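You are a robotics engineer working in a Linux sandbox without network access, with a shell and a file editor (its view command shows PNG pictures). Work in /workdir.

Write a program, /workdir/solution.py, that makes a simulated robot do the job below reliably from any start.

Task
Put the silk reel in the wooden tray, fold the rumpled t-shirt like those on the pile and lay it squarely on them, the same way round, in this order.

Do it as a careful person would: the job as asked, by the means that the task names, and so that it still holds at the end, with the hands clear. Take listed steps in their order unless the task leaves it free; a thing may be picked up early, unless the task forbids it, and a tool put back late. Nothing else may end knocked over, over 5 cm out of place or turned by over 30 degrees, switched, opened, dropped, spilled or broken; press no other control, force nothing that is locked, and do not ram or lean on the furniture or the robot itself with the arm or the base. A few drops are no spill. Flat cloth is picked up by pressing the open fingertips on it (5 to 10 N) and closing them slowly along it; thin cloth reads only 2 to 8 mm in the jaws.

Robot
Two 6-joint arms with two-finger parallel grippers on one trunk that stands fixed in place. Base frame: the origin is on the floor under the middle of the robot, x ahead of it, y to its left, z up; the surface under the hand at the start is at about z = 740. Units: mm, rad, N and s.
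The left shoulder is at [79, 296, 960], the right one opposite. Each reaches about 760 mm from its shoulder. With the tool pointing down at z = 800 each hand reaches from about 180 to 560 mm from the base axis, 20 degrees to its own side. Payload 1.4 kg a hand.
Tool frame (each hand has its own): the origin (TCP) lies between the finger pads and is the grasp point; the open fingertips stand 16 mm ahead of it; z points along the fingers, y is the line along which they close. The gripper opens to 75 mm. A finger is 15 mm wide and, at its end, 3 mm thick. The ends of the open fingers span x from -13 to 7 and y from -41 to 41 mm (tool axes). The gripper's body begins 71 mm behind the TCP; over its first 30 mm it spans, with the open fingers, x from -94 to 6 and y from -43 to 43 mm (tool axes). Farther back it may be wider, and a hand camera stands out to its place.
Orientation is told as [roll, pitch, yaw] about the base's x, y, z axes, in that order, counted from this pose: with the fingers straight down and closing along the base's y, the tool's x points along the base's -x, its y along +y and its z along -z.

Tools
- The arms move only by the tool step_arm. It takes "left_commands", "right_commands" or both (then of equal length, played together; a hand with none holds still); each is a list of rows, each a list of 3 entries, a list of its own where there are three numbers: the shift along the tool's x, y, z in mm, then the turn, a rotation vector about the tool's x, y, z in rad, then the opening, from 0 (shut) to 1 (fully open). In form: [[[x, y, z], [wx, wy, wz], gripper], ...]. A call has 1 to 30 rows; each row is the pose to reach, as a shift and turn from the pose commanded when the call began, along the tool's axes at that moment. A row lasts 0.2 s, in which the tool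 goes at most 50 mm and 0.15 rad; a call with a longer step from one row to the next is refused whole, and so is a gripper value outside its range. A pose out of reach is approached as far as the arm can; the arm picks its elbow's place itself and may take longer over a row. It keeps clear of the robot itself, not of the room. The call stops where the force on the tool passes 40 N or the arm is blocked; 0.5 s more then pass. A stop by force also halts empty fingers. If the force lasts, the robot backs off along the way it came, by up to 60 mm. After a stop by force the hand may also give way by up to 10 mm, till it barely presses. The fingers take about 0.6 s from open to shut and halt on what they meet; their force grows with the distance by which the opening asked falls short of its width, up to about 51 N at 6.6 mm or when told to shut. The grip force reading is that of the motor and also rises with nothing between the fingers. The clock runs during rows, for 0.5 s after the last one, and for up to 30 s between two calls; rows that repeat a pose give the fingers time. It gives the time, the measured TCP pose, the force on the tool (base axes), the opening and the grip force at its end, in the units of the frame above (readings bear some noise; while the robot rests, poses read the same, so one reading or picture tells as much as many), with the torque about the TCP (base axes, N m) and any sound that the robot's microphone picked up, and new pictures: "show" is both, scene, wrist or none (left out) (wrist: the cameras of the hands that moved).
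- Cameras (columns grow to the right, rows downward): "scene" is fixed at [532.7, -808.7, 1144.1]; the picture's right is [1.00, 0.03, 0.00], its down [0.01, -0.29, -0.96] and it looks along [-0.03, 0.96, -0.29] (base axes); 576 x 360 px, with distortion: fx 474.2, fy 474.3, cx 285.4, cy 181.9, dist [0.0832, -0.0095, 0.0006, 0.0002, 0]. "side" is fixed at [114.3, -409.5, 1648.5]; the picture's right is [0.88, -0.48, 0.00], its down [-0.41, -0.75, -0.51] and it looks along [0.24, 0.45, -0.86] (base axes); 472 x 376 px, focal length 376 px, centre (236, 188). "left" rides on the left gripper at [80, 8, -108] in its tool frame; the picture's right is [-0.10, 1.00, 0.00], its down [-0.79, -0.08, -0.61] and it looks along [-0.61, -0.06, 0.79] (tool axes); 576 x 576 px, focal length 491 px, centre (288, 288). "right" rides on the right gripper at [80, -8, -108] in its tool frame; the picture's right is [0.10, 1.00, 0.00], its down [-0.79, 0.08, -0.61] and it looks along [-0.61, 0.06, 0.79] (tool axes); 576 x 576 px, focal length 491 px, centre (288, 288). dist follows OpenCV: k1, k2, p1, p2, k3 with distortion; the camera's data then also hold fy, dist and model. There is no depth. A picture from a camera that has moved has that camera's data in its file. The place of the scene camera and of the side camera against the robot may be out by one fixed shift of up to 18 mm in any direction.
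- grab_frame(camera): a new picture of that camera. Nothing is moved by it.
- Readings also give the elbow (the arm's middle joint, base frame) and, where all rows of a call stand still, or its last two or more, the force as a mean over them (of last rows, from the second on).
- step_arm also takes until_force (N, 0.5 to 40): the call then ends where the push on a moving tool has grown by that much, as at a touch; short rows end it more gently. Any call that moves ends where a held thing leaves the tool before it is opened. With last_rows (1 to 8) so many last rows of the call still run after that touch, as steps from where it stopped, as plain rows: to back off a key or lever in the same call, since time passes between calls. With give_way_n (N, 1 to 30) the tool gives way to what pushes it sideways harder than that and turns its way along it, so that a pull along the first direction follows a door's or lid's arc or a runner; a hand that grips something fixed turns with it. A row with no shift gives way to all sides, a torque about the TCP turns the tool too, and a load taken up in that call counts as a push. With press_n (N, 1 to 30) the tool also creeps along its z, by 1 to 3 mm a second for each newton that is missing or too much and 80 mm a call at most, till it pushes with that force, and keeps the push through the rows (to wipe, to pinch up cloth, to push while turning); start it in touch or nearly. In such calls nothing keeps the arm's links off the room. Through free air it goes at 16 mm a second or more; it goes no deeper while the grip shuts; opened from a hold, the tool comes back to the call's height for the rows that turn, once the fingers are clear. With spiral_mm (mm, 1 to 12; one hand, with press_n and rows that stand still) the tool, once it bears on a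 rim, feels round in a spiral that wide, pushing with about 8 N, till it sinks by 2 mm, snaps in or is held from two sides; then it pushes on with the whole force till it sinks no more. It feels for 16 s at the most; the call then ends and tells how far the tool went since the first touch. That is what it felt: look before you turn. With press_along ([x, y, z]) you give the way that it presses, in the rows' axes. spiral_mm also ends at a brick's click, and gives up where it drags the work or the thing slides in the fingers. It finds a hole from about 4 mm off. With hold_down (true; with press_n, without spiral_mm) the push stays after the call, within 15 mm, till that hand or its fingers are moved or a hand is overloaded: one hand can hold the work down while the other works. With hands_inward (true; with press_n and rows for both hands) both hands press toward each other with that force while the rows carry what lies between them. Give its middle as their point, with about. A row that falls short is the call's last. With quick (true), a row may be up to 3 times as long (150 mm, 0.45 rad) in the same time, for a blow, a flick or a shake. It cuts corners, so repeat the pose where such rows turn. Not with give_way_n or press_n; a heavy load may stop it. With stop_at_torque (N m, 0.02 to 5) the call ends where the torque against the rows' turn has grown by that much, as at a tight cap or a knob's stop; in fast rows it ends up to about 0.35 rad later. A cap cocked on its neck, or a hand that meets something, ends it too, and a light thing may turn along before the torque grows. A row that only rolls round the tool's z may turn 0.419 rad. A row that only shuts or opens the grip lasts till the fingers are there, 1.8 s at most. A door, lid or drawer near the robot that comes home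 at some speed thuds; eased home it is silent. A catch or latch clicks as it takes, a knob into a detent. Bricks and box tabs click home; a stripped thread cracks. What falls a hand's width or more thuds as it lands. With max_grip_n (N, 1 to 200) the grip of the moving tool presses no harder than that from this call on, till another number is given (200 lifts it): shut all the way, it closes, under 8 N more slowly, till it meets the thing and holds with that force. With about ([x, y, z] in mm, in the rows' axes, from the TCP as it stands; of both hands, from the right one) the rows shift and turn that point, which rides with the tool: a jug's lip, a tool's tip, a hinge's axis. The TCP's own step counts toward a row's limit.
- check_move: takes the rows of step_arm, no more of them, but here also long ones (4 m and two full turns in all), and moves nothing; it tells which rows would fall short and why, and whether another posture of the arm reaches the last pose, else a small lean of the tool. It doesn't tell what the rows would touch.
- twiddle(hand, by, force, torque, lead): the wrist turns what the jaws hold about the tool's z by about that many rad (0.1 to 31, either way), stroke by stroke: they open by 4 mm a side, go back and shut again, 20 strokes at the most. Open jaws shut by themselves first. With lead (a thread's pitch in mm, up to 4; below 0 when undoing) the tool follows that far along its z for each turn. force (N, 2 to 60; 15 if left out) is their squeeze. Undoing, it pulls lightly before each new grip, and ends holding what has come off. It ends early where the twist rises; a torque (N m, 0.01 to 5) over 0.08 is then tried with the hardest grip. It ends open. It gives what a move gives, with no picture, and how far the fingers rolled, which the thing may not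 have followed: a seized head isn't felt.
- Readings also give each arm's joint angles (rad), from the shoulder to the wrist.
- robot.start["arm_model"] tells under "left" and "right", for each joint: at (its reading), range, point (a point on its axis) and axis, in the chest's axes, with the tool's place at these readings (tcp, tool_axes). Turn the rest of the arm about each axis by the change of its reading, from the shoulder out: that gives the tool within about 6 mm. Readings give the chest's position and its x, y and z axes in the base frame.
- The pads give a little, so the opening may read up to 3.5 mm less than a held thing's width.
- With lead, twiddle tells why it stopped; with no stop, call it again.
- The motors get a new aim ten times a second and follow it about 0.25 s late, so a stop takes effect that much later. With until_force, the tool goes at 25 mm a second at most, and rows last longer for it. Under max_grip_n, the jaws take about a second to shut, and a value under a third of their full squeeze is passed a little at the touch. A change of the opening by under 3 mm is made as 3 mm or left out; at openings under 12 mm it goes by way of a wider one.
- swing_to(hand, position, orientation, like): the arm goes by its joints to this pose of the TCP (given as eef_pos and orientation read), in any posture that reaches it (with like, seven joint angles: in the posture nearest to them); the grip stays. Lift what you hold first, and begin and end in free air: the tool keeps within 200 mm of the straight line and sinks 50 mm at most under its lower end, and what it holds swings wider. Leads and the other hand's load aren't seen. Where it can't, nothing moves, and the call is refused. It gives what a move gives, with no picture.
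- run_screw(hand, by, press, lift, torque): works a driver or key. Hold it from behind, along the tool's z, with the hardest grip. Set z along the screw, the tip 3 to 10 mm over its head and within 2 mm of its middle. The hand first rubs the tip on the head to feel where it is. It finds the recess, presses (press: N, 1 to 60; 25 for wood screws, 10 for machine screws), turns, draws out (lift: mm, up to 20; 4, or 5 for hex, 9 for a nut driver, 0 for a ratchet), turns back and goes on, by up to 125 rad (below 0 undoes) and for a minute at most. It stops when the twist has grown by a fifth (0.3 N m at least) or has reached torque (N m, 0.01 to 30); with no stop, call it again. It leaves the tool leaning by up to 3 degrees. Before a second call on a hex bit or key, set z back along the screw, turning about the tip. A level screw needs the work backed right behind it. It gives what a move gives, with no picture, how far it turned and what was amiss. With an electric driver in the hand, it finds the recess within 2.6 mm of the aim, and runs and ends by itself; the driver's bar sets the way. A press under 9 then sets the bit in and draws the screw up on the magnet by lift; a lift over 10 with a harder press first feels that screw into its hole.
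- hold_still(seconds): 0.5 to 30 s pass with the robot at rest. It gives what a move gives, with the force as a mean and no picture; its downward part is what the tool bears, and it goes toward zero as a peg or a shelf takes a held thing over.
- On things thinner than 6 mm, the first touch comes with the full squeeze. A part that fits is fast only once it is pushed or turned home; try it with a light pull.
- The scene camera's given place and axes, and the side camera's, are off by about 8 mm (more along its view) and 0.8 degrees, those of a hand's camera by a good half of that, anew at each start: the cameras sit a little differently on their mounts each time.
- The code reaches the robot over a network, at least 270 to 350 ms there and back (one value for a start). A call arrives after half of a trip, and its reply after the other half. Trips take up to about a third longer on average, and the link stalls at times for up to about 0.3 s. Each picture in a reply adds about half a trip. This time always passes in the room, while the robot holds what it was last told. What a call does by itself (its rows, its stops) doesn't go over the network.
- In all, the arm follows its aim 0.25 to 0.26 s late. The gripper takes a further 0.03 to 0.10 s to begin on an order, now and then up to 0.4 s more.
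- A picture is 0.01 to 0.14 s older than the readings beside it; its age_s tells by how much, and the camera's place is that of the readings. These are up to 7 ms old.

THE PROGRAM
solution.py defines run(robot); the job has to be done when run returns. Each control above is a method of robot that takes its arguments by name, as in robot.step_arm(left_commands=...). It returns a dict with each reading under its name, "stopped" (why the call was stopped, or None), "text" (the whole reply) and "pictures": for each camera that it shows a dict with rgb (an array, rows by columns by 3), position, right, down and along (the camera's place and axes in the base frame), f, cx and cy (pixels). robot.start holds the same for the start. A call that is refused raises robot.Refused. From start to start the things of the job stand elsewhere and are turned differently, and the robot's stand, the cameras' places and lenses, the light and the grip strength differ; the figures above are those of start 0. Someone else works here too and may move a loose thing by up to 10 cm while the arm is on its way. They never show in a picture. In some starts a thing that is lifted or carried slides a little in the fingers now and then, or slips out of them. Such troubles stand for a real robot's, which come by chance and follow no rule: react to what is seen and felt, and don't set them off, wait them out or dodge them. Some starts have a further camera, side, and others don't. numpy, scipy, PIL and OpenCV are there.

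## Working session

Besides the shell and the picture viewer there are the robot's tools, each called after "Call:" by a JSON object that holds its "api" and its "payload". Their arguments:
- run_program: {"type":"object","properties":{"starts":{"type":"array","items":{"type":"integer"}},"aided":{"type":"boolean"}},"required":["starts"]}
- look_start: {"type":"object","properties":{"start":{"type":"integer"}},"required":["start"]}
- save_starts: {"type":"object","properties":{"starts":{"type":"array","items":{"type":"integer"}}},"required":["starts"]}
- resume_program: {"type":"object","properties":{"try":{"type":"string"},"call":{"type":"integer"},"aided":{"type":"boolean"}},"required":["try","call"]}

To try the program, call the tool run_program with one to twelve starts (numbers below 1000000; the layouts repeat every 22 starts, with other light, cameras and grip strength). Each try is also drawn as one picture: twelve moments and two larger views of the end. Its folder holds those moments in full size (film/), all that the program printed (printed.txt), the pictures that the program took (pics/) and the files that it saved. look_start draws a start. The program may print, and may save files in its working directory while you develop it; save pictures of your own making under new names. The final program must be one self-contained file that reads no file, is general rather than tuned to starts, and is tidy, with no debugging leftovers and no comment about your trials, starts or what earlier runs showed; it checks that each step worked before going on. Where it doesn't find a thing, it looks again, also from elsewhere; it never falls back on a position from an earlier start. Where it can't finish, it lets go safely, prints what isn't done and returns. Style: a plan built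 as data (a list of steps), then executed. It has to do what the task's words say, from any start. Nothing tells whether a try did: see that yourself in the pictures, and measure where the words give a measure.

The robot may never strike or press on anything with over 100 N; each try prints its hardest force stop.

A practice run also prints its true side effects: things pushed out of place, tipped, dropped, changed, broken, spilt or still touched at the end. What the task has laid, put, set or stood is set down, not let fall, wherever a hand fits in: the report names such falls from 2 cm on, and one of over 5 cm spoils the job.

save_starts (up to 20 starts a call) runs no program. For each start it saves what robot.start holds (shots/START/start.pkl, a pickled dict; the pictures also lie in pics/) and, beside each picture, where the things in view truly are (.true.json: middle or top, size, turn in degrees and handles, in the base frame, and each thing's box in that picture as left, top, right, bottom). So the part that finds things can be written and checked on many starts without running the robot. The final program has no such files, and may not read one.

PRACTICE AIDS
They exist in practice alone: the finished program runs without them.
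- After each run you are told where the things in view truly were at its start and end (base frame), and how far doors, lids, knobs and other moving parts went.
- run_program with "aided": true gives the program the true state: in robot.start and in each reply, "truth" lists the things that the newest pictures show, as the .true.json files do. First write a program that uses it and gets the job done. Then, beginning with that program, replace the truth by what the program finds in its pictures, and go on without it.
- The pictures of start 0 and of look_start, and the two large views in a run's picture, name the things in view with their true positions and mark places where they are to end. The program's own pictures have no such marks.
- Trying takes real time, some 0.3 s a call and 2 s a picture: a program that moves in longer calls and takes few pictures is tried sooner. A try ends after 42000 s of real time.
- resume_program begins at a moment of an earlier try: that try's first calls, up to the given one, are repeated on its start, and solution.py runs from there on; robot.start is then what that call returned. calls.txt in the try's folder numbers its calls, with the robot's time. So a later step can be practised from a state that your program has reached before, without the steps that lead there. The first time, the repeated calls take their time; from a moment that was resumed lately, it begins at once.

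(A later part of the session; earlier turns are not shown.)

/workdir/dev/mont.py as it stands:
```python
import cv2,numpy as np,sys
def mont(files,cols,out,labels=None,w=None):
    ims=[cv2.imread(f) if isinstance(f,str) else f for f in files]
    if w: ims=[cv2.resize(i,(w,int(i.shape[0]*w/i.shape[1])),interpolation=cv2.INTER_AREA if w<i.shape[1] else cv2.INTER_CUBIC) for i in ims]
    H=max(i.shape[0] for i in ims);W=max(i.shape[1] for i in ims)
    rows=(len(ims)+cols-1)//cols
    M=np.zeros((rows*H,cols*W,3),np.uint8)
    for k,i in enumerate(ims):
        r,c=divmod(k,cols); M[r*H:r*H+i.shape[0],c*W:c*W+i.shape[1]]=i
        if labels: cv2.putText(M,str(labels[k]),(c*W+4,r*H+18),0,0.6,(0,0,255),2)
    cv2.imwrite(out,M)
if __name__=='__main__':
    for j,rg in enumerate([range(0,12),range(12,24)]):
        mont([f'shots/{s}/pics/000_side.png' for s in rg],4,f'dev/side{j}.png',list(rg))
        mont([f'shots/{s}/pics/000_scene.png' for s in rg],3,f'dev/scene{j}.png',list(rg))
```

Call:
{"api": "run_program", "payload": {"starts": [9,31,53,75,16,38,60,4,26,48,8,21], "aided": true}}

```text
start 9: the program ran to its end; ended at 36 s after 19 calls; force stops 0; side effects: none; picture: runs/015_start9/film.png
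truly, at the start (base frame, mm): silk reel middle [542.0, -431.0, 761.0], turned -139.0 degrees; wooden tray top [340.0, 280.0, 744.0], turned -100.0 degrees; rumpled t-shirt middle [365.0, -30.0, 748.0], its own corners (two of the hem, then the upper outer ends) [[290.0, 121.0, 742.0], [167.0, -103.0, 742.0], [412.0, -268.0, 743.0], [418.0, 170.0, 741.0]], the middle of its top edge [540.0, -35.0, 742.0], 67% lying open; folded yellow t-shirt middle [338.0, -417.0, 771.0], turned -89.0 degrees; folded yellow t-shirt middle [349.0, -424.0, 750.0], turned -91.0 degrees; wooden tray middle [340.0, 280.0, 750.0], turned -100.0 degrees; shoulder piece middle [222.0, -705.0, 753.0], turned -77.0 degrees; neck disc middle [319.0, -705.0, 744.0], turned -90.0 degrees
truly, at the end (base frame, mm): silk reel middle [542.0, -431.0, 761.0], turned -139.0 degrees; wooden tray top [340.0, 280.0, 744.0], turned -100.0 degrees; rumpled t-shirt middle [365.0, -30.0, 748.0], its own corners (two of the hem, then the upper outer ends) [[290.0, 121.0, 742.0], [167.0, -103.0, 742.0], [412.0, -268.0, 743.0], [418.0, 170.0, 741.0]], the middle of its top edge [540.0, -35.0, 742.0], 67% lying open; wooden tray middle [340.0, 280.0, 750.0], turned -100.0 degrees; folded yellow t-shirt middle [338.0, -417.0, 771.0], turned -89.0 degrees; folded yellow t-shirt middle [349.0, -424.0, 750.0], turned -91.0 degrees

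start 31: the program ran to its end; ended at 224 s after 126 calls; force stops 0; side effects: none; picture: runs/015_start31/film.png
truly, at the start (base frame, mm): silk reel middle [542.0, -431.0, 761.0], turned -139.0 degrees; wooden tray top [340.0, 280.0, 744.0], turned -100.0 degrees; rumpled t-shirt middle [365.0, -30.0, 748.0], its own corners (two of the hem, then the upper outer ends) [[290.0, 121.0, 742.0], [167.0, -103.0, 742.0], [412.0, -268.0, 743.0], [418.0, 170.0, 741.0]], the middle of its top edge [540.0, -35.0, 742.0], 67% lying open; folded yellow t-shirt middle [338.0, -417.0, 771.0], turned -89.0 degrees; folded yellow t-shirt middle [349.0, -424.0, 750.0], turned -91.0 degrees; wooden tray middle [340.0, 280.0, 750.0], turned -100.0 degrees; shoulder piece middle [222.0, -705.0, 753.0], turned -77.0 degrees; neck disc middle [319.0, -705.0, 744.0], turned -90.0 degrees
truly, at the end (base frame, mm): silk reel middle [542.0, -431.0, 761.0], turned -139.0 degrees; wooden tray top [340.0, 280.0, 744.0], turned -100.0 degrees; rumpled t-shirt middle [326.0, -439.0, 798.0], its own corners (two of the hem, then the upper outer ends) [[435.0, -360.0, 793.0], [414.0, -487.0, 799.0], [293.0, -445.0, 799.0], [276.0, -375.0, 792.0]], the middle of its top edge [382.0, -466.0, 812.0], 28% lying open; folded yellow t-shirt middle [338.0, -417.0, 771.0], turned -89.0 degrees; folded yellow t-shirt middle [349.0, -424.0, 750.0], turned -91.0 degrees; wooden tray middle [340.0, 280.0, 750.0], turned -100.0 degrees; neck disc middle [319.0, -705.0, 744.0], turned -90.0 degrees

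start 53: the program ran to its end; ended at 155 s after 91 calls; force stops 0; side effects: ct top is still touched; picture: runs/015_start53/film.png
truly, at the start (base frame, mm): silk reel middle [542.0, -431.0, 761.0], turned -139.0 degrees; wooden tray top [340.0, 280.0, 744.0], turned -100.0 degrees; rumpled t-shirt middle [365.0, -30.0, 748.0], its own corners (two of the hem, then the upper outer ends) [[290.0, 121.0, 742.0], [167.0, -103.0, 742.0], [412.0, -268.0, 743.0], [418.0, 170.0, 741.0]], the middle of its top edge [540.0, -35.0, 742.0], 67% lying open; folded yellow t-shirt middle [338.0, -417.0, 771.0], turned -89.0 degrees; folded yellow t-shirt middle [349.0, -424.0, 750.0], turned -91.0 degrees; shoulder piece middle [222.0, -705.0, 753.0], turned -77.0 degrees; wooden tray middle [340.0, 280.0, 750.0], turned -100.0 degrees; neck disc middle [319.0, -705.0, 744.0], turned -90.0 degrees
truly, at the end (base frame, mm): silk reel middle [542.0, -431.0, 761.0], turned -139.0 degrees; wooden tray top [340.0, 280.0, 744.0], turned -100.0 degrees; rumpled t-shirt middle [524.0, -45.0, 747.0], its own corners (two of the hem, then the upper outer ends) [[627.0, 152.0, 759.0], [668.0, 108.0, 747.0], [420.0, -102.0, 751.0], [494.0, -133.0, 770.0]], the middle of its top edge [413.0, -208.0, 742.0], 54% lying open; folded yellow t-shirt middle [338.0, -417.0, 771.0], turned -89.0 degrees; folded yellow t-shirt middle [349.0, -424.0, 750.0], turned -91.0 degrees; wooden tray middle [340.0, 280.0, 750.0], turned -100.0 degrees

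start 75: the program ran to its end; ended at 35 s after 19 calls; force stops 0; side effects: none; picture: runs/015_start75/film.png
truly, at the start (base frame, mm): silk reel middle [542.0, -431.0, 761.0], turned -139.0 degrees; wooden tray top [340.0, 280.0, 744.0], turned -100.0 degrees; rumpled t-shirt middle [365.0, -30.0, 748.0], its own corners (two of the hem, then the upper outer ends) [[290.0, 121.0, 742.0], [167.0, -103.0, 742.0], [412.0, -268.0, 743.0], [418.0, 170.0, 741.0]], the middle of its top edge [540.0, -35.0, 742.0], 67% lying open; folded yellow t-shirt middle [338.0, -417.0, 771.0], turned -89.0 degrees; folded yellow t-shirt middle [349.0, -424.0, 750.0], turned -91.0 degrees; wooden tray middle [340.0, 280.0, 750.0], turned -100.0 degrees
truly, at the end (base frame, mm): silk reel middle [542.0, -431.0, 761.0], turned -139.0 degrees; wooden tray top [340.0, 280.0, 744.0], turned -100.0 degrees; rumpled t-shirt middle [365.0, -30.0, 748.0], its own corners (two of the hem, then the upper outer ends) [[290.0, 121.0, 742.0], [167.0, -103.0, 742.0], [412.0, -268.0, 743.0], [418.0, 170.0, 741.0]], the middle of its top edge [540.0, -35.0, 742.0], 67% lying open; wooden tray middle [340.0, 280.0, 750.0], turned -100.0 degrees; folded yellow t-shirt middle [338.0, -417.0, 771.0], turned -89.0 degrees; folded yellow t-shirt middle [349.0, -424.0, 750.0], turned -91.0 degrees

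start 16: the program ran to its end; ended at 209 s after 115 calls; force stops 0; side effects: none; picture: runs/015_start16/film.png
truly, at the start (base frame, mm): silk reel middle [577.0, -325.0, 761.0], turned -42.0 degrees; wooden tray top [349.0, 303.0, 744.0], turned -107.0 degrees; rumpled t-shirt middle [424.0, -47.0, 748.0], its own corners (two of the hem, then the upper outer ends) [[344.0, 101.0, 742.0], [229.0, -127.0, 742.0], [480.0, -284.0, 743.0], [471.0, 154.0, 741.0]], the middle of its top edge [599.0, -46.0, 742.0], 67% lying open; folded yellow t-shirt middle [338.0, -417.0, 771.0], turned -89.0 degrees; folded yellow t-shirt middle [349.0, -424.0, 750.0], turned -91.0 degrees; wooden tray middle [349.0, 303.0, 750.0], turned -107.0 degrees
truly, at the end (base frame, mm): silk reel middle [577.0, -325.0, 761.0], turned -42.0 degrees; wooden tray top [349.0, 303.0, 744.0], turned -107.0 degrees; rumpled t-shirt middle [328.0, -409.0, 801.0], its own corners (two of the hem, then the upper outer ends) [[414.0, -348.0, 783.0], [317.0, -319.0, 764.0], [313.0, -456.0, 790.0], [304.0, -378.0, 798.0]], the middle of its top edge [440.0, -421.0, 783.0], 25% lying open; folded yellow t-shirt middle [338.0, -417.0, 771.0], turned -89.0 degrees; folded yellow t-shirt middle [349.0, -424.0, 750.0], turned -91.0 degrees; wooden tray middle [349.0, 303.0, 750.0], turned -107.0 degrees

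start 38: the program ran to its end; ended at 100 s after 51 calls; force stops 0; side effects: ct top is still touched; picture: runs/015_start38/film.png
truly, at the start (base frame, mm): silk reel middle [577.0, -325.0, 761.0], turned -42.0 degrees; wooden tray top [349.0, 303.0, 744.0], turned -107.0 degrees; rumpled t-shirt middle [424.0, -47.0, 748.0], its own corners (two of the hem, then the upper outer ends) [[344.0, 101.0, 742.0], [229.0, -127.0, 742.0], [480.0, -284.0, 743.0], [471.0, 154.0, 741.0]], the middle of its top edge [599.0, -46.0, 742.0], 67% lying open; folded yellow t-shirt middle [338.0, -417.0, 771.0], turned -89.0 degrees; wooden tray middle [349.0, 303.0, 750.0], turned -107.0 degrees; folded yellow t-shirt middle [349.0, -424.0, 750.0], turned -91.0 degrees; shoulder piece middle [222.0, -705.0, 753.0], turned -77.0 degrees
truly, at the end (base frame, mm): silk reel middle [577.0, -325.0, 761.0], turned -42.0 degrees; wooden tray top [349.0, 303.0, 744.0], turned -107.0 degrees; rumpled t-shirt middle [516.0, 24.0, 745.0], its own corners (two of the hem, then the upper outer ends) [[598.0, 254.0, 777.0], [732.0, 136.0, 750.0], [421.0, -36.0, 749.0], [282.0, 92.0, 748.0]], the middle of its top edge [402.0, -142.0, 742.0], 77% lying open; wooden tray middle [349.0, 303.0, 750.0], turned -107.0 degrees

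start 60: the program ran to its end; ended at 172 s after 92 calls; force stops 0; side effects: none; picture: runs/015_start60/film.png
truly, at the start (base frame, mm): silk reel middle [577.0, -325.0, 761.0], turned -42.0 degrees; wooden tray top [349.0, 303.0, 744.0], turned -107.0 degrees; rumpled t-shirt middle [424.0, -47.0, 748.0], its own corners (two of the hem, then the upper outer ends) [[344.0, 101.0, 742.0], [229.0, -127.0, 742.0], [480.0, -284.0, 743.0], [471.0, 154.0, 741.0]], the middle of its top edge [599.0, -46.0, 742.0], 67% lying open; folded yellow t-shirt middle [338.0, -417.0, 771.0], turned -89.0 degrees; folded yellow t-shirt middle [349.0, -424.0, 750.0], turned -91.0 degrees; wooden tray middle [349.0, 303.0, 750.0], turned -107.0 degrees
truly, at the end (base frame, mm): silk reel middle [577.0, -325.0, 761.0], turned -42.0 degrees; wooden tray top [349.0, 303.0, 744.0], turned -107.0 degrees; rumpled t-shirt middle [522.0, 0.0, 749.0], its own corners (two of the hem, then the upper outer ends) [[654.0, 154.0, 746.0], [711.0, 133.0, 745.0], [416.0, -50.0, 745.0], [494.0, -38.0, 768.0]], the middle of its top edge [391.0, -141.0, 742.0], 54% lying open; folded yellow t-shirt middle [338.0, -417.0, 771.0], turned -89.0 degrees; folded yellow t-shirt middle [349.0, -424.0, 750.0], turned -91.0 degrees; wooden tray middle [349.0, 303.0, 750.0], turned -107.0 degrees

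start 4: the program ran to its end; ended at 237 s after 126 calls; force stops 0; side effects: none; picture: runs/015_start4/film.png
truly, at the start (base frame, mm): silk reel middle [546.0, -260.0, 761.0], turned -134.0 degrees; wooden tray top [341.0, 524.0, 744.0], turned -113.0 degrees; rumpled t-shirt middle [418.0, 123.0, 748.0], its own corners (two of the hem, then the upper outer ends) [[343.0, 274.0, 742.0], [220.0, 50.0, 742.0], [465.0, -115.0, 743.0], [471.0, 323.0, 741.0]], the middle of its top edge [593.0, 118.0, 742.0], 67% lying open; folded yellow t-shirt middle [338.0, -267.0, 771.0], turned -89.0 degrees; folded yellow t-shirt middle [349.0, -274.0, 750.0], turned -91.0 degrees; neck disc middle [319.0, -555.0, 744.0], turned -90.0 degrees; shoulder piece middle [222.0, -555.0, 753.0], turned -77.0 degrees; wooden tray middle [341.0, 524.0, 750.0], turned -113.0 degrees
truly, at the end (base frame, mm): silk reel middle [546.0, -260.0, 761.0], turned -134.0 degrees; wooden tray top [341.0, 524.0, 744.0], turned -113.0 degrees; rumpled t-shirt middle [292.0, -259.0, 789.0], its own corners (two of the hem, then the upper outer ends) [[349.0, -127.0, 747.0], [395.0, -234.0, 790.0], [238.0, -360.0, 757.0], [298.0, -231.0, 788.0]], the middle of its top edge [403.0, -308.0, 789.0], 33% lying open; folded yellow t-shirt middle [338.0, -267.0, 771.0], turned -89.0 degrees; folded yellow t-shirt middle [349.0, -274.0, 750.0], turned -91.0 degrees; wooden tray middle [341.0, 524.0, 750.0], turned -113.0 degrees; shoulder piece middle [222.0, -555.0, 753.0], turned -77.0 degrees

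start 26: the program ran to its end; ended at 200 s after 105 calls; force stops 0; side effects: none; picture: runs/015_start26/film.png
truly, at the start (base frame, mm): silk reel middle [546.0, -260.0, 761.0], turned -134.0 degrees; wooden tray top [341.0, 524.0, 744.0], turned -113.0 degrees; rumpled t-shirt middle [418.0, 123.0, 748.0], its own corners (two of the hem, then the upper outer ends) [[343.0, 274.0, 742.0], [220.0, 50.0, 742.0], [465.0, -115.0, 743.0], [471.0, 323.0, 741.0]], the middle of its top edge [593.0, 118.0, 742.0], 67% lying open; folded yellow t-shirt middle [338.0, -267.0, 771.0], turned -89.0 degrees; folded yellow t-shirt middle [349.0, -274.0, 750.0], turned -91.0 degrees; neck disc middle [319.0, -555.0, 744.0], turned -90.0 degrees; shoulder piece middle [222.0, -555.0, 753.0], turned -77.0 degrees; wooden tray middle [341.0, 524.0, 750.0], turned -113.0 degrees
truly, at the end (base frame, mm): silk reel middle [546.0, -260.0, 761.0], turned -134.0 degrees; wooden tray top [341.0, 524.0, 744.0], turned -113.0 degrees; rumpled t-shirt middle [301.0, -298.0, 800.0], its own corners (two of the hem, then the upper outer ends) [[271.0, -364.0, 742.0], [406.0, -324.0, 783.0], [278.0, -266.0, 782.0], [353.0, -236.0, 783.0]], the middle of its top edge [404.0, -302.0, 785.0], 25% lying open; folded yellow t-shirt middle [334.0, -266.0, 771.0], turned -89.0 degrees; folded yellow t-shirt middle [348.0, -276.0, 750.0], turned -91.0 degrees; wooden tray middle [341.0, 524.0, 750.0], turned -113.0 degrees; shoulder piece middle [222.0, -555.0, 753.0], turned -77.0 degrees

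start 48: the program ran to its end; ended at 191 s after 104 calls; force stops 0; side effects: none; picture: runs/015_start48/film.png
truly, at the start (base frame, mm): silk reel middle [546.0, -260.0, 761.0], turned -134.0 degrees; wooden tray top [341.0, 524.0, 744.0], turned -113.0 degrees; rumpled t-shirt middle [418.0, 123.0, 748.0], its own corners (two of the hem, then the upper outer ends) [[343.0, 274.0, 742.0], [220.0, 50.0, 742.0], [465.0, -115.0, 743.0], [471.0, 323.0, 741.0]], the middle of its top edge [593.0, 118.0, 742.0], 67% lying open; folded yellow t-shirt middle [338.0, -267.0, 771.0], turned -89.0 degrees; folded yellow t-shirt middle [349.0, -274.0, 750.0], turned -91.0 degrees; neck disc middle [319.0, -555.0, 744.0], turned -90.0 degrees; shoulder piece middle [222.0, -555.0, 753.0], turned -77.0 degrees; wooden tray middle [341.0, 524.0, 750.0], turned -113.0 degrees
truly, at the end (base frame, mm): silk reel middle [546.0, -260.0, 761.0], turned -134.0 degrees; wooden tray top [341.0, 524.0, 744.0], turned -113.0 degrees; rumpled t-shirt middle [295.0, -314.0, 796.0], its own corners (two of the hem, then the upper outer ends) [[295.0, -355.0, 764.0], [396.0, -342.0, 783.0], [280.0, -283.0, 798.0], [323.0, -191.0, 782.0]], the middle of its top edge [388.0, -312.0, 783.0], 26% lying open; folded yellow t-shirt middle [339.0, -260.0, 771.0], turned -90.0 degrees; folded yellow t-shirt middle [349.0, -274.0, 750.0], turned -91.0 degrees; wooden tray middle [341.0, 524.0, 750.0], turned -113.0 degrees; shoulder piece middle [222.0, -555.0, 753.0], turned -77.0 degrees; neck disc middle [319.0, -555.0, 744.0], turned -90.0 degrees

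start 8: the program ran to its end; ended at 213 s after 115 calls; force stops 0; side effects: none; picture: runs/015_start8/film.png
truly, at the start (base frame, mm): silk reel middle [541.0, -316.0, 761.0], turned -96.0 degrees; wooden tray top [375.0, 476.0, 744.0], turned -111.0 degrees; rumpled t-shirt middle [399.0, 170.0, 748.0], its own corners (two of the hem, then the upper outer ends) [[303.0, 308.0, 742.0], [214.0, 69.0, 742.0], [479.0, -59.0, 742.0], [424.0, 375.0, 741.0]], the middle of its top edge [573.0, 189.0, 742.0], 67% lying open; neck disc middle [319.0, -505.0, 744.0], turned -90.0 degrees; shoulder piece middle [222.0, -505.0, 753.0], turned -77.0 degrees; folded yellow t-shirt middle [338.0, -217.0, 771.0], turned -89.0 degrees; folded yellow t-shirt middle [349.0, -224.0, 750.0], turned -91.0 degrees; form slice middle [418.0, -622.0, 753.0], turned -97.0 degrees; wooden tray middle [375.0, 476.0, 750.0], turned -111.0 degrees
truly, at the end (base frame, mm): silk reel middle [541.0, -316.0, 761.0], turned -96.0 degrees; wooden tray top [375.0, 476.0, 744.0], turned -111.0 degrees; rumpled t-shirt middle [325.0, -214.0, 797.0], its own corners (two of the hem, then the upper outer ends) [[429.0, -176.0, 788.0], [397.0, -238.0, 787.0], [337.0, -170.0, 810.0], [300.0, -188.0, 791.0]], the middle of its top edge [417.0, -184.0, 801.0], 25% lying open; folded yellow t-shirt middle [338.0, -217.0, 771.0], turned -89.0 degrees; folded yellow t-shirt middle [349.0, -224.0, 750.0], turned -91.0 degrees; wooden tray middle [375.0, 476.0, 750.0], turned -111.0 degrees; shoulder piece middle [222.0, -505.0, 753.0], turned -77.0 degrees; neck disc middle [319.0, -505.0, 744.0], turned -90.0 degrees

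start 21: the program ran to its end; ended at 228 s after 116 calls; force stops 0; side effects: none; picture: runs/015_start21/film.png
truly, at the start (base frame, mm): silk reel middle [589.0, -356.0, 761.0], turned 42.0 degrees; wooden tray top [424.0, 320.0, 744.0], turned -117.0 degrees; rumpled t-shirt middle [491.0, -80.0, 748.0], its own corners (two of the hem, then the upper outer ends) [[390.0, 54.0, 742.0], [310.0, -188.0, 742.0], [581.0, -306.0, 743.0], [508.0, 126.0, 741.0]], the middle of its top edge [665.0, -54.0, 742.0], 67% lying open; folded yellow t-shirt middle [388.0, -467.0, 771.0], turned -89.0 degrees; folded yellow t-shirt middle [399.0, -474.0, 750.0], turned -91.0 degrees; wooden tray middle [424.0, 320.0, 750.0], turned -117.0 degrees
truly, at the end (base frame, mm): silk reel middle [589.0, -356.0, 761.0], turned 42.0 degrees; wooden tray top [424.0, 320.0, 744.0], turned -117.0 degrees; rumpled t-shirt middle [372.0, -447.0, 801.0], its own corners (two of the hem, then the upper outer ends) [[475.0, -396.0, 783.0], [343.0, -361.0, 741.0], [381.0, -502.0, 782.0], [375.0, -390.0, 805.0]], the middle of its top edge [471.0, -444.0, 783.0], 25% lying open; folded yellow t-shirt middle [388.0, -467.0, 771.0], turned -89.0 degrees; folded yellow t-shirt middle [399.0, -474.0, 750.0], turned -91.0 degrees; wooden tray middle [424.0, 320.0, 750.0], turned -117.0 degrees
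```

```bash
cd /workdir/runs; for s in 9 75 53 38 60; do echo "== $s"; grep -v '^#' 015_start$s/log.txt | tail -5 | cut -c1-260; done; for s in 31 16 4 26 48 8 21 53 60; do echo "== $s $(head -1 015_start$s/log.txt)"; grep -h '^   [ABSD] \|^   hang\|^   laid\|refine' 015_start$s/log.txt | sed 's/off \[[^]]*\]//g; s/ang \[[^]]*\]//g; s/refine . //; s/left/L/; s/right/R/' | tr '\n' ' ' | tr -s ' '; echo; done
```

```text
== 9
    ~~~~~~~~^^^^^^^^^^^^^^^^^^^^^^^^^^^^^^^
  File "solution.py", line 616, in move
    raise Trouble("the arms find no way")
<run_path>.Trouble: the arms find no way

== 75
    ~~~~~~~~^^^^^^^^^^^^^^^^^^^^^^^^^^^^^^^
  File "solution.py", line 616, in move
    raise Trouble("the arms find no way")
<run_path>.Trouble: the arms find no way

== 53
    station = pinch2(tap, rig, {k: spot(k, F.at(c[0], c[1] + SIDE[k] * 14), along, inset, opening, 6) for k, c in C.items()}, 8, 14, 'S')
  File "solution.py", line 971, in pinch2
    raise Trouble('no cloth')
<run_path>.Trouble: no cloth

== 38
    ~~~~~~~~~^^^^^^^^^^^^^^^^^^^^^^^^^^^^^^^^^^^^^^^^^^^^^^^^^^^^^^^^^^^^^^^^^^^^^^^^^^^^^^^^^^^^^^^^^^^^^^^^^^^^^^^
  File "solution.py", line 586, in play
    raise Stopped(stopped)
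<run_path>.Stopped: stopped in row 6 (right hand): the held thing left the tool; the commanded pose is now the measured one

== 60
    ~~~~~~~~~^^^^^^^^^^^^^^^^^^^^^^^^^^^^^^^^^^^^^^^^^^^^^^^^^^^^^^^^^^^^^^^^^^^^^^^^^^^^^^^^^^^^^^^^^^^^^^^^^^^^^^^
  File "solution.py", line 586, in play
    raise Stopped(stopped)
<run_path>.Stopped: stopped in row 6 (right hand): the held thing left the tool; the commanded pose is now the measured one

== 31 (22, (25, 13, 22), (16, 26), (8, 44, 9, 180))
 A r w 2.8 l w 3.5 hang l w 3.2 r w 2.8 L 2.5 R 2.5 B r w 0.0 l w 2.0 R 3.5 B r w 4.5 L -1.5 R -4.5 S l w 0.0 r w 5.0 L 1.5 S l w 2.0 L -2.5 R -33.5 D l w 2.5 r w 5.8 hang l w 2.5 r w 5.5 laid l w 2.2 r w 5.5 
== 16 (22, (25, 4, 24), (13, 22), (16, 28, 9, 180))
 A r w 2.9 l w 2.6 hang l w 2.3 r w 2.6 L 0.5 R 8.5 B r w 1.7 l w 3.2 L -11.5 R -6.5 S l w 0.0 r w 3.8 L -9.5 S l w 2.0 L -4.5 R -19.5 D l w 6.4 r w 5.2 hang l w 5.5 r w 4.6 laid l w 5.5 r w 2.9 
== 4 (22, (25, 8, 22), (13, 22), (10, 32, 9, 180))
 A r w 2.6 l w 2.9 hang l w 2.9 r w 2.2 L -1.5 R 6.5 B r w 1.5 l w 2.2 L 11.5 R 0.5 S l w 0.0 r w 2.7 L 8.5 S l w 1.0 L 8.5 S l w 3.7 L -3.5 R -30.5 D l w 4.2 r w 3.7 hang l w 4.1 r w 3.7 laid l w 3.9 r w 3.7 
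== 26 (28, (35, 13, 22), (16, 26), (22, 40, 14, 180))
 A r w 2.4 l w 3.0 hang l w 2.7 r w 2.2 L -1.5 R None B r w 1.4 l w 2.4 L 2.5 R -6.5 S l w 4.6 r w 2.7 L 3.5 R -1.5 D l w 6.2 r w 7.0 hang l w 4.6 r w 6.8 laid l w 4.6 r w 6.5 
== 48 (22, (15, 6, 26), (13, 22), (8, 44, 5, 180))
 A r w 2.9 l w 2.9 hang l w 2.5 r w 2.2 L -0.5 R -0.5 B r w 2.2 l w 2.5 L -4.5 R -7.5 S l w 4.0 r w 2.9 L 4.5 R -0.5 D l w 4.3 r w 5.0 hang l w 4.0 r w 4.3 laid l w 4.0 r w 4.3 
== 8 (22, (25, 8, 22), (16, 26), (22, 40, 9, 165))
 A r w 2.4 l w 3.2 hang l w 3.2 r w 2.0 L 1.5 R None B r w 0.0 l w 2.0 R None B r w 1.8 L -9.5 R -1.5 S l w 2.0 r w 4.8 L -2.5 R -3.5 D l w 8.0 r w 4.4 hang l w 6.8 r w 4.2 laid l w 6.8 r w 4.0 
== 21 (28, (25, 8, 22), (13, 22), (14, 40, 9, 180))
 A r w 4.0 l w 3.6 hang l w 3.2 r w 3.6 L 9.5 R 12.5 B r w 3.2 l w 2.2 L -1.5 R -6.5 S l w 0.0 r w 4.0 L -1.5 S l w 3.6 L 8.5 R None D l w 6.8 r w 3.2 hang l w 6.5 r w 3.2 laid l w 6.5 r w 3.2 
== 53 (35, (35, 6, 26), (10, 22), (14, 50, 12, 180))
 A r w 3.1 l w 2.4 hang l w 2.4 r w 2.8 L 1.5 R 5.5 B r w 3.8 l w 3.1 L -2.5 R -4.5 S l w 0.0 r w 1.8 L -2.5 S l w 0.0 L -3.5 S l w 1.0 
== 60 (22, (25, 8, 22), (11, 18), (28, 52, 9, 180))
 A r w 2.4 l w 1.6 hang l w 0.4 r w 2.4 L -0.5 R 11.5 B r w 1.6 l w 2.4 L -3.5 R -6.5 S l w 0.0 r w 0.0 L -2.5 R -1.5 S l w 0.0 r w 4.4 L 0.5 S l w 2.0 
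```

```bash
cd /workdir/dev; python3 - <<'E'
import glob
from mont import mont
f=[];l=[]
for p in ('o_*_b.jpg','o_*_c.jpg','s_*_d1_*','o_999_end.jpg'):
    for s in (31,16,4,26,48,8,21):
        g=glob.glob('/workdir/runs/015_start%d/%s'%(s,p))[0]; f.append(g);l.append('%d'%s)
mont(f,7,'t.png',l,280)
E
```

```text
(no output)
```

View /workdir/dev/t.png

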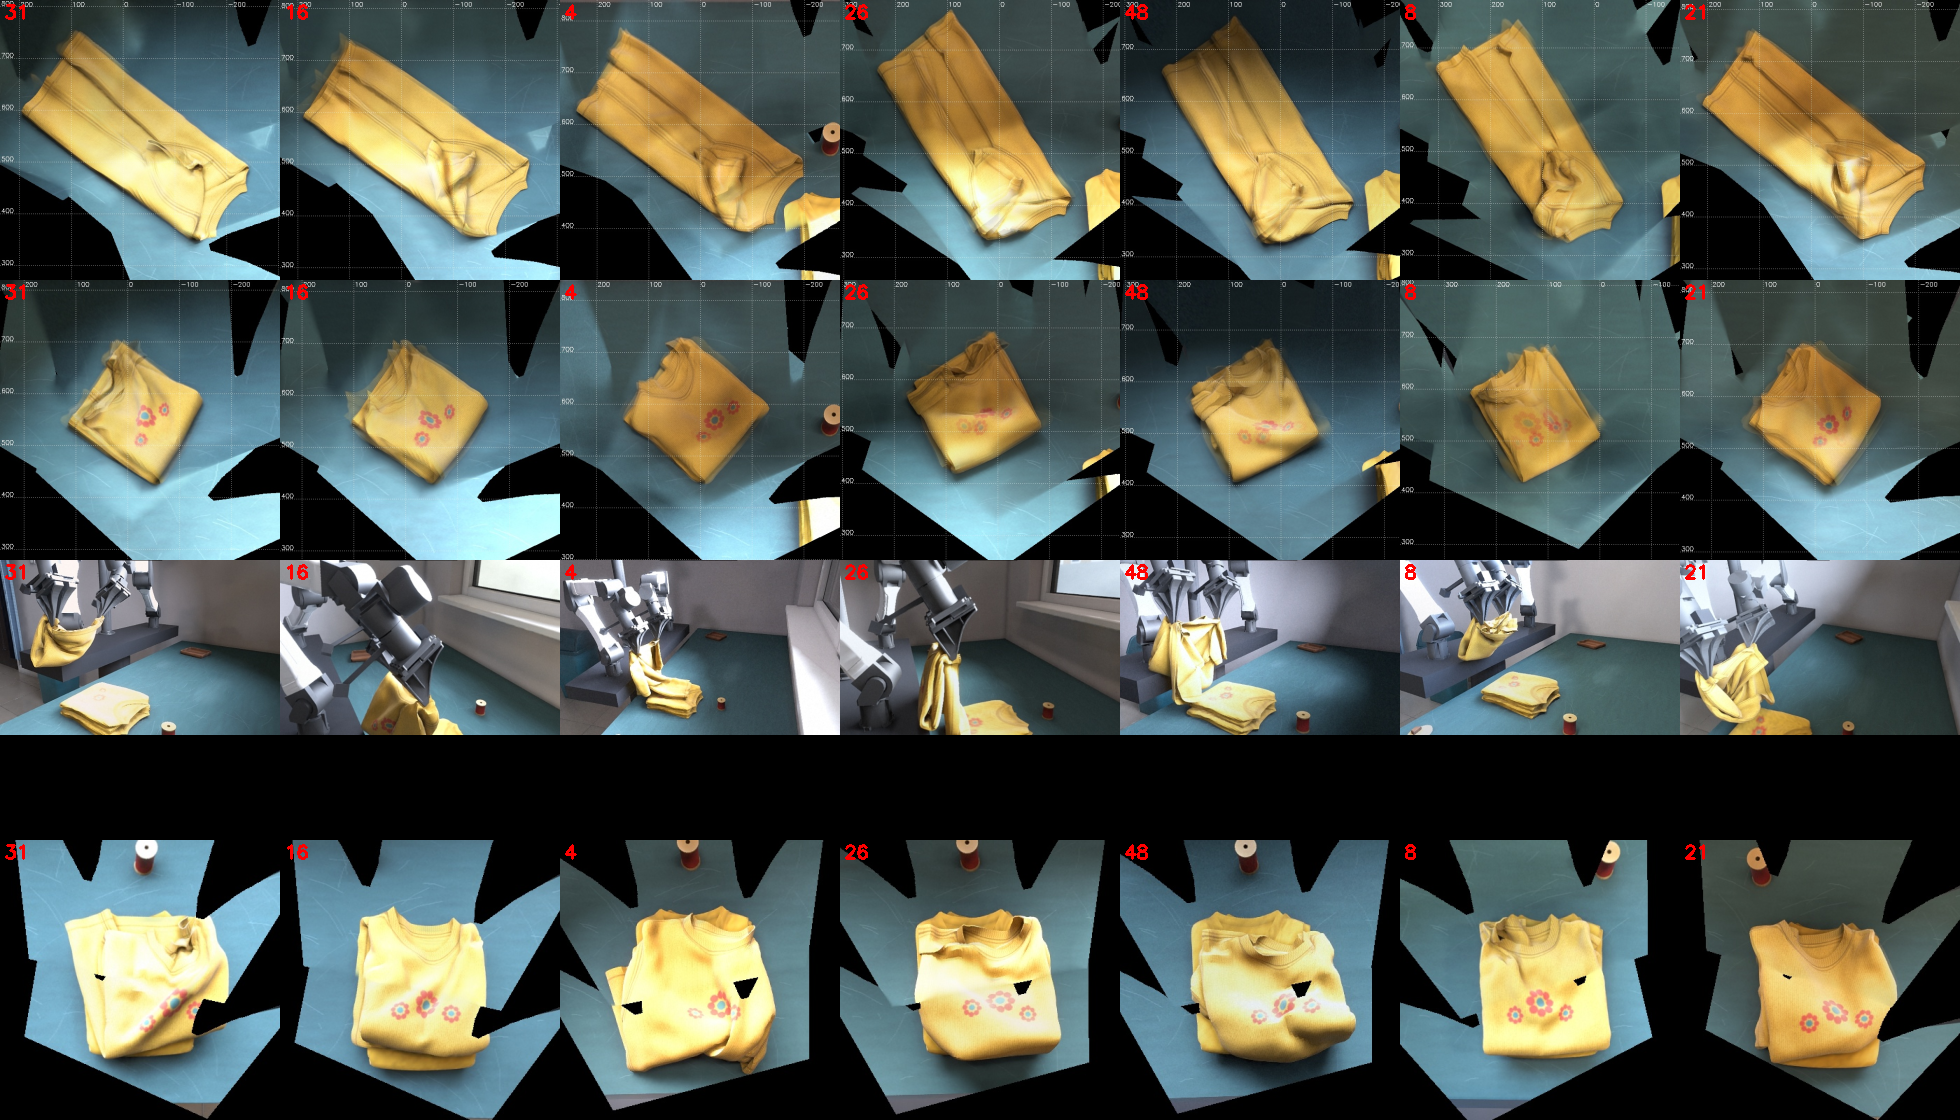

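```bash
cd /workdir/runs; for s in 31 16 4 26 48 8 21; do echo "== $s $(grep -h '^place' 015_start$s/log.txt | cut -c1-26) $(grep -h 'STATE' 015_start$s/log.txt | tr '\n' ' ')"; grep -h 'dragged TRUE\|folded TRUE\|  c TRUE\|^half\|^held\|^   D \|end TRUE\|folded -' 015_start$s/log.txt | sed 's/off \[[^]]*\]//g; s/TRUE//' | tr '\n' '|' | tr -s ' '; echo; done; grep -v '^#' 015_start9/log.txt | head -5 | cut -c1-330
```

```text
== 31 place -125.0 [540. -30.] c STATE a 39 STATE b 69 STATE c 101 
 dragged [[-102,-27],[-110,42],[214,-65],[179,7],[259,-15]] top 878.0| folded -87 l ang [-28. 32.] w 2.0 r ang [-23. 36.] w 2.0| folded [[-114,-31],[-126,39],[-27,-57],[40,-60],[-67,-12]] top 781.0|half a -121..103 [-98 96] [-97 94] [-92 94] [-95 104]| c [[-103,-31],[-115,39],[-14,-57],[53,-60],[-60,-7]] top 793.0| D l ang [57. -3.] w 2.5 r ang [48. 43.] w 5.8|held half 69 at -82| end [[97,57],[76,-70],[-45,-28],[-62,42],[44,-49]] top 845.0|
== 16 place -125.0 [540. -30.] c STATE a 39 STATE b 58 STATE c 90 
 dragged [[-106,-3],[-108,34],[209,-44],[158,21],[251,3]] top 884.0| folded -85 l ang [-30. 38.] w 1.7 r ang [-25. 32.] w 3.5| folded [[-114,-2],[-117,33],[-27,-35],[31,-33],[-83,2]] top 791.0|half a -117..105 [-91 99] [-96 98] [-92 103] [-92 105]| c [[-104,-1],[-107,33],[-16,-35],[42,-32],[-104,8]] top 787.0| D l ang [71. -7.] w 6.4 r ang [51. 45.] w 5.2|held half 69 at -78| end [[76,69],[-21,98],[-25,-39],[-34,39],[102,-4]] top 836.0|
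== 4 place -125.0 [560.  10.] c STATE a 39 STATE b 58 STATE c 101 
 dragged [[-84,-21],[-97,35],[216,-71],[218,15],[289,7]] top 879.0| folded -74 l ang [-34. 29.] w 2.2 r ang [-30. 39.] w 2.4| folded [[-96,-19],[-108,37],[10,-42],[-36,-61],[-34,22]] top 793.0|half a -129..100 [-97 105] [-96 105] [-94 103] [-105 99]| c [[-97,-19],[-109,38],[12,-43],[-36,-61],[-96,26]] top 782.0| D l ang [57. 6.] w 4.2 r ang [32. 50.] w 3.7|held half 79 at -88| end [[11,140],[57,33],[-100,-93],[-40,36],[65,-41]] top 832.0|
== 26 place -145.0 [520.  50.] c STATE a 39 STATE b 59 STATE c 80 
 dragged [[-81,6],[-93,49],[215,-59],[214,13],[262,13]] top 883.0| folded -70 l ang [-61. 40.] w 2.4 r ang [-61. -0.] w 2.4| folded [[-101,11],[-110,56],[-17,-51],[-42,16],[-46,22]] top 797.0|half a -125..82 [-100 109] [-96 107] [-99 105] [-102 103]| c [[-106,10],[-115,56],[-20,-52],[-47,16],[-66,23]] top 795.0| D l ang [32. 11.] w 6.2 r ang [32. 43.] w 7.0|held half 66 at -101| end [[-67,-97],[68,-57],[-60,1],[15,31],[66,-35]] top 833.0|
== 48 place -145.0 [520.  50.] c STATE a 39 STATE b 58 STATE c 79 
 dragged [[-85,0],[-100,45],[210,-54],[153,-43],[257,16]] top 885.0| folded -77 l ang [-56. 37.] w 3.6 r ang [-55. 10.] w 2.5| folded [[-99,-1],[-110,47],[-9,-38],[-3,-84],[-66,29]] top 801.0|half a -116..96 [-99 97] [-100 95] [-108 95] [-104 91]| c [[-97,-1],[-109,46],[-3,-39],[-1,-86],[-95,32]] top 788.0| D l ang [31. 7.] w 4.3 r ang [31. 42.] w 5.0|held half 73 at -86| end [[-43,-88],[58,-75],[-58,-16],[-15,76],[50,-45]] top 852.0|
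== 8 place -145.0 [520. 110.] c STATE a 39 STATE b 69 STATE c 90 
 dragged [[-119,-49],[-96,15],[204,-64],[149,-11],[245,-27]] top 888.0| folded -96 l ang [-60. 29.] w 2.0 r ang [121. 32.] w 2.8| folded [[-131,-46],[-112,18],[-48,-64],[-2,-37],[-75,-30]] top 789.0|half a -121..100 [-93 86] [-94 90] [-94 89] [-101 89]| c [[-109,-46],[-90,14],[-26,-64],[20,-37],[-100,-35]] top 791.0| D l ang [26. 16.] w 8.0 r ang [35. 49.] w 4.4|held half 52 at -69| end [[91,41],[59,-21],[-1,47],[-38,29],[79,33]] top 841.0|
== 21 place -125.0 [540. -10.] c STATE a 40 STATE b 59 STATE c 91 
 dragged [[-103,-33],[-107,2],[210,-62],[179,6],[252,-4]] top 887.0| folded -84 l ang [-32. 27.] w 1.8 r ang [-31. 37.] w 3.2| folded [[-117,-37],[-125,-1],[-25,-52],[-7,-87],[-78,-9]] top 789.0|half a -121..103 [-100 100] [-100 100] [-96 102] [-92 102]| c [[-108,-37],[-118,-3],[-14,-53],[3,-87],[-110,-13]] top 779.0| D l ang [52. 2.] w 6.8 r ang [36. 45.] w 3.2|held half 68 at -82| end [[87,71],[-45,106],[-7,-35],[-13,77],[83,23]] top 835.0|
(22, (25, 8, 22), (13, 22), (22, 40, 9, 180))
matches 575
place -125.0 [540. -10.] cost 0.0 [0.3 0.9 0.  1.6 0.2 4.3 0. ] 478
17 CHECK left hand would fall short: row 8 (row 8: the arm would meet the robot's body; short by 7.0 mm and 0.017 rad; no clear posture reaches the last pose from here; it does with the tool turned by [-0.175, -0.489, 0.0] rad about the base axes)
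18 CHECK left hand would fall short: row 8, 9 (row 8: the arm would meet the robot's body; short by 17.0 mm and 0.052 rad; no clear posture reaches the last pose from here; it does with the tool turned by [-0.436, -0.279, 0.035] rad about the base axes)
```

```bash
cd /workdir/dev; python3 - <<'E'
import glob
from mont import mont
f=[];l=[]
for p in ('p_*_Sl.jpg','p_*_Sr.jpg','p_*_Dl.jpg','p_*_Dr.jpg'):
    for s in (31,16,4,26,48,8,21):
        g=sorted(glob.glob('/workdir/runs/015_start%d/%s'%(s,p)))[0]; f.append(g);l.append('%d'%s)
mont(f,7,'t.png',l,280)
E
```

```text
(no output)
```

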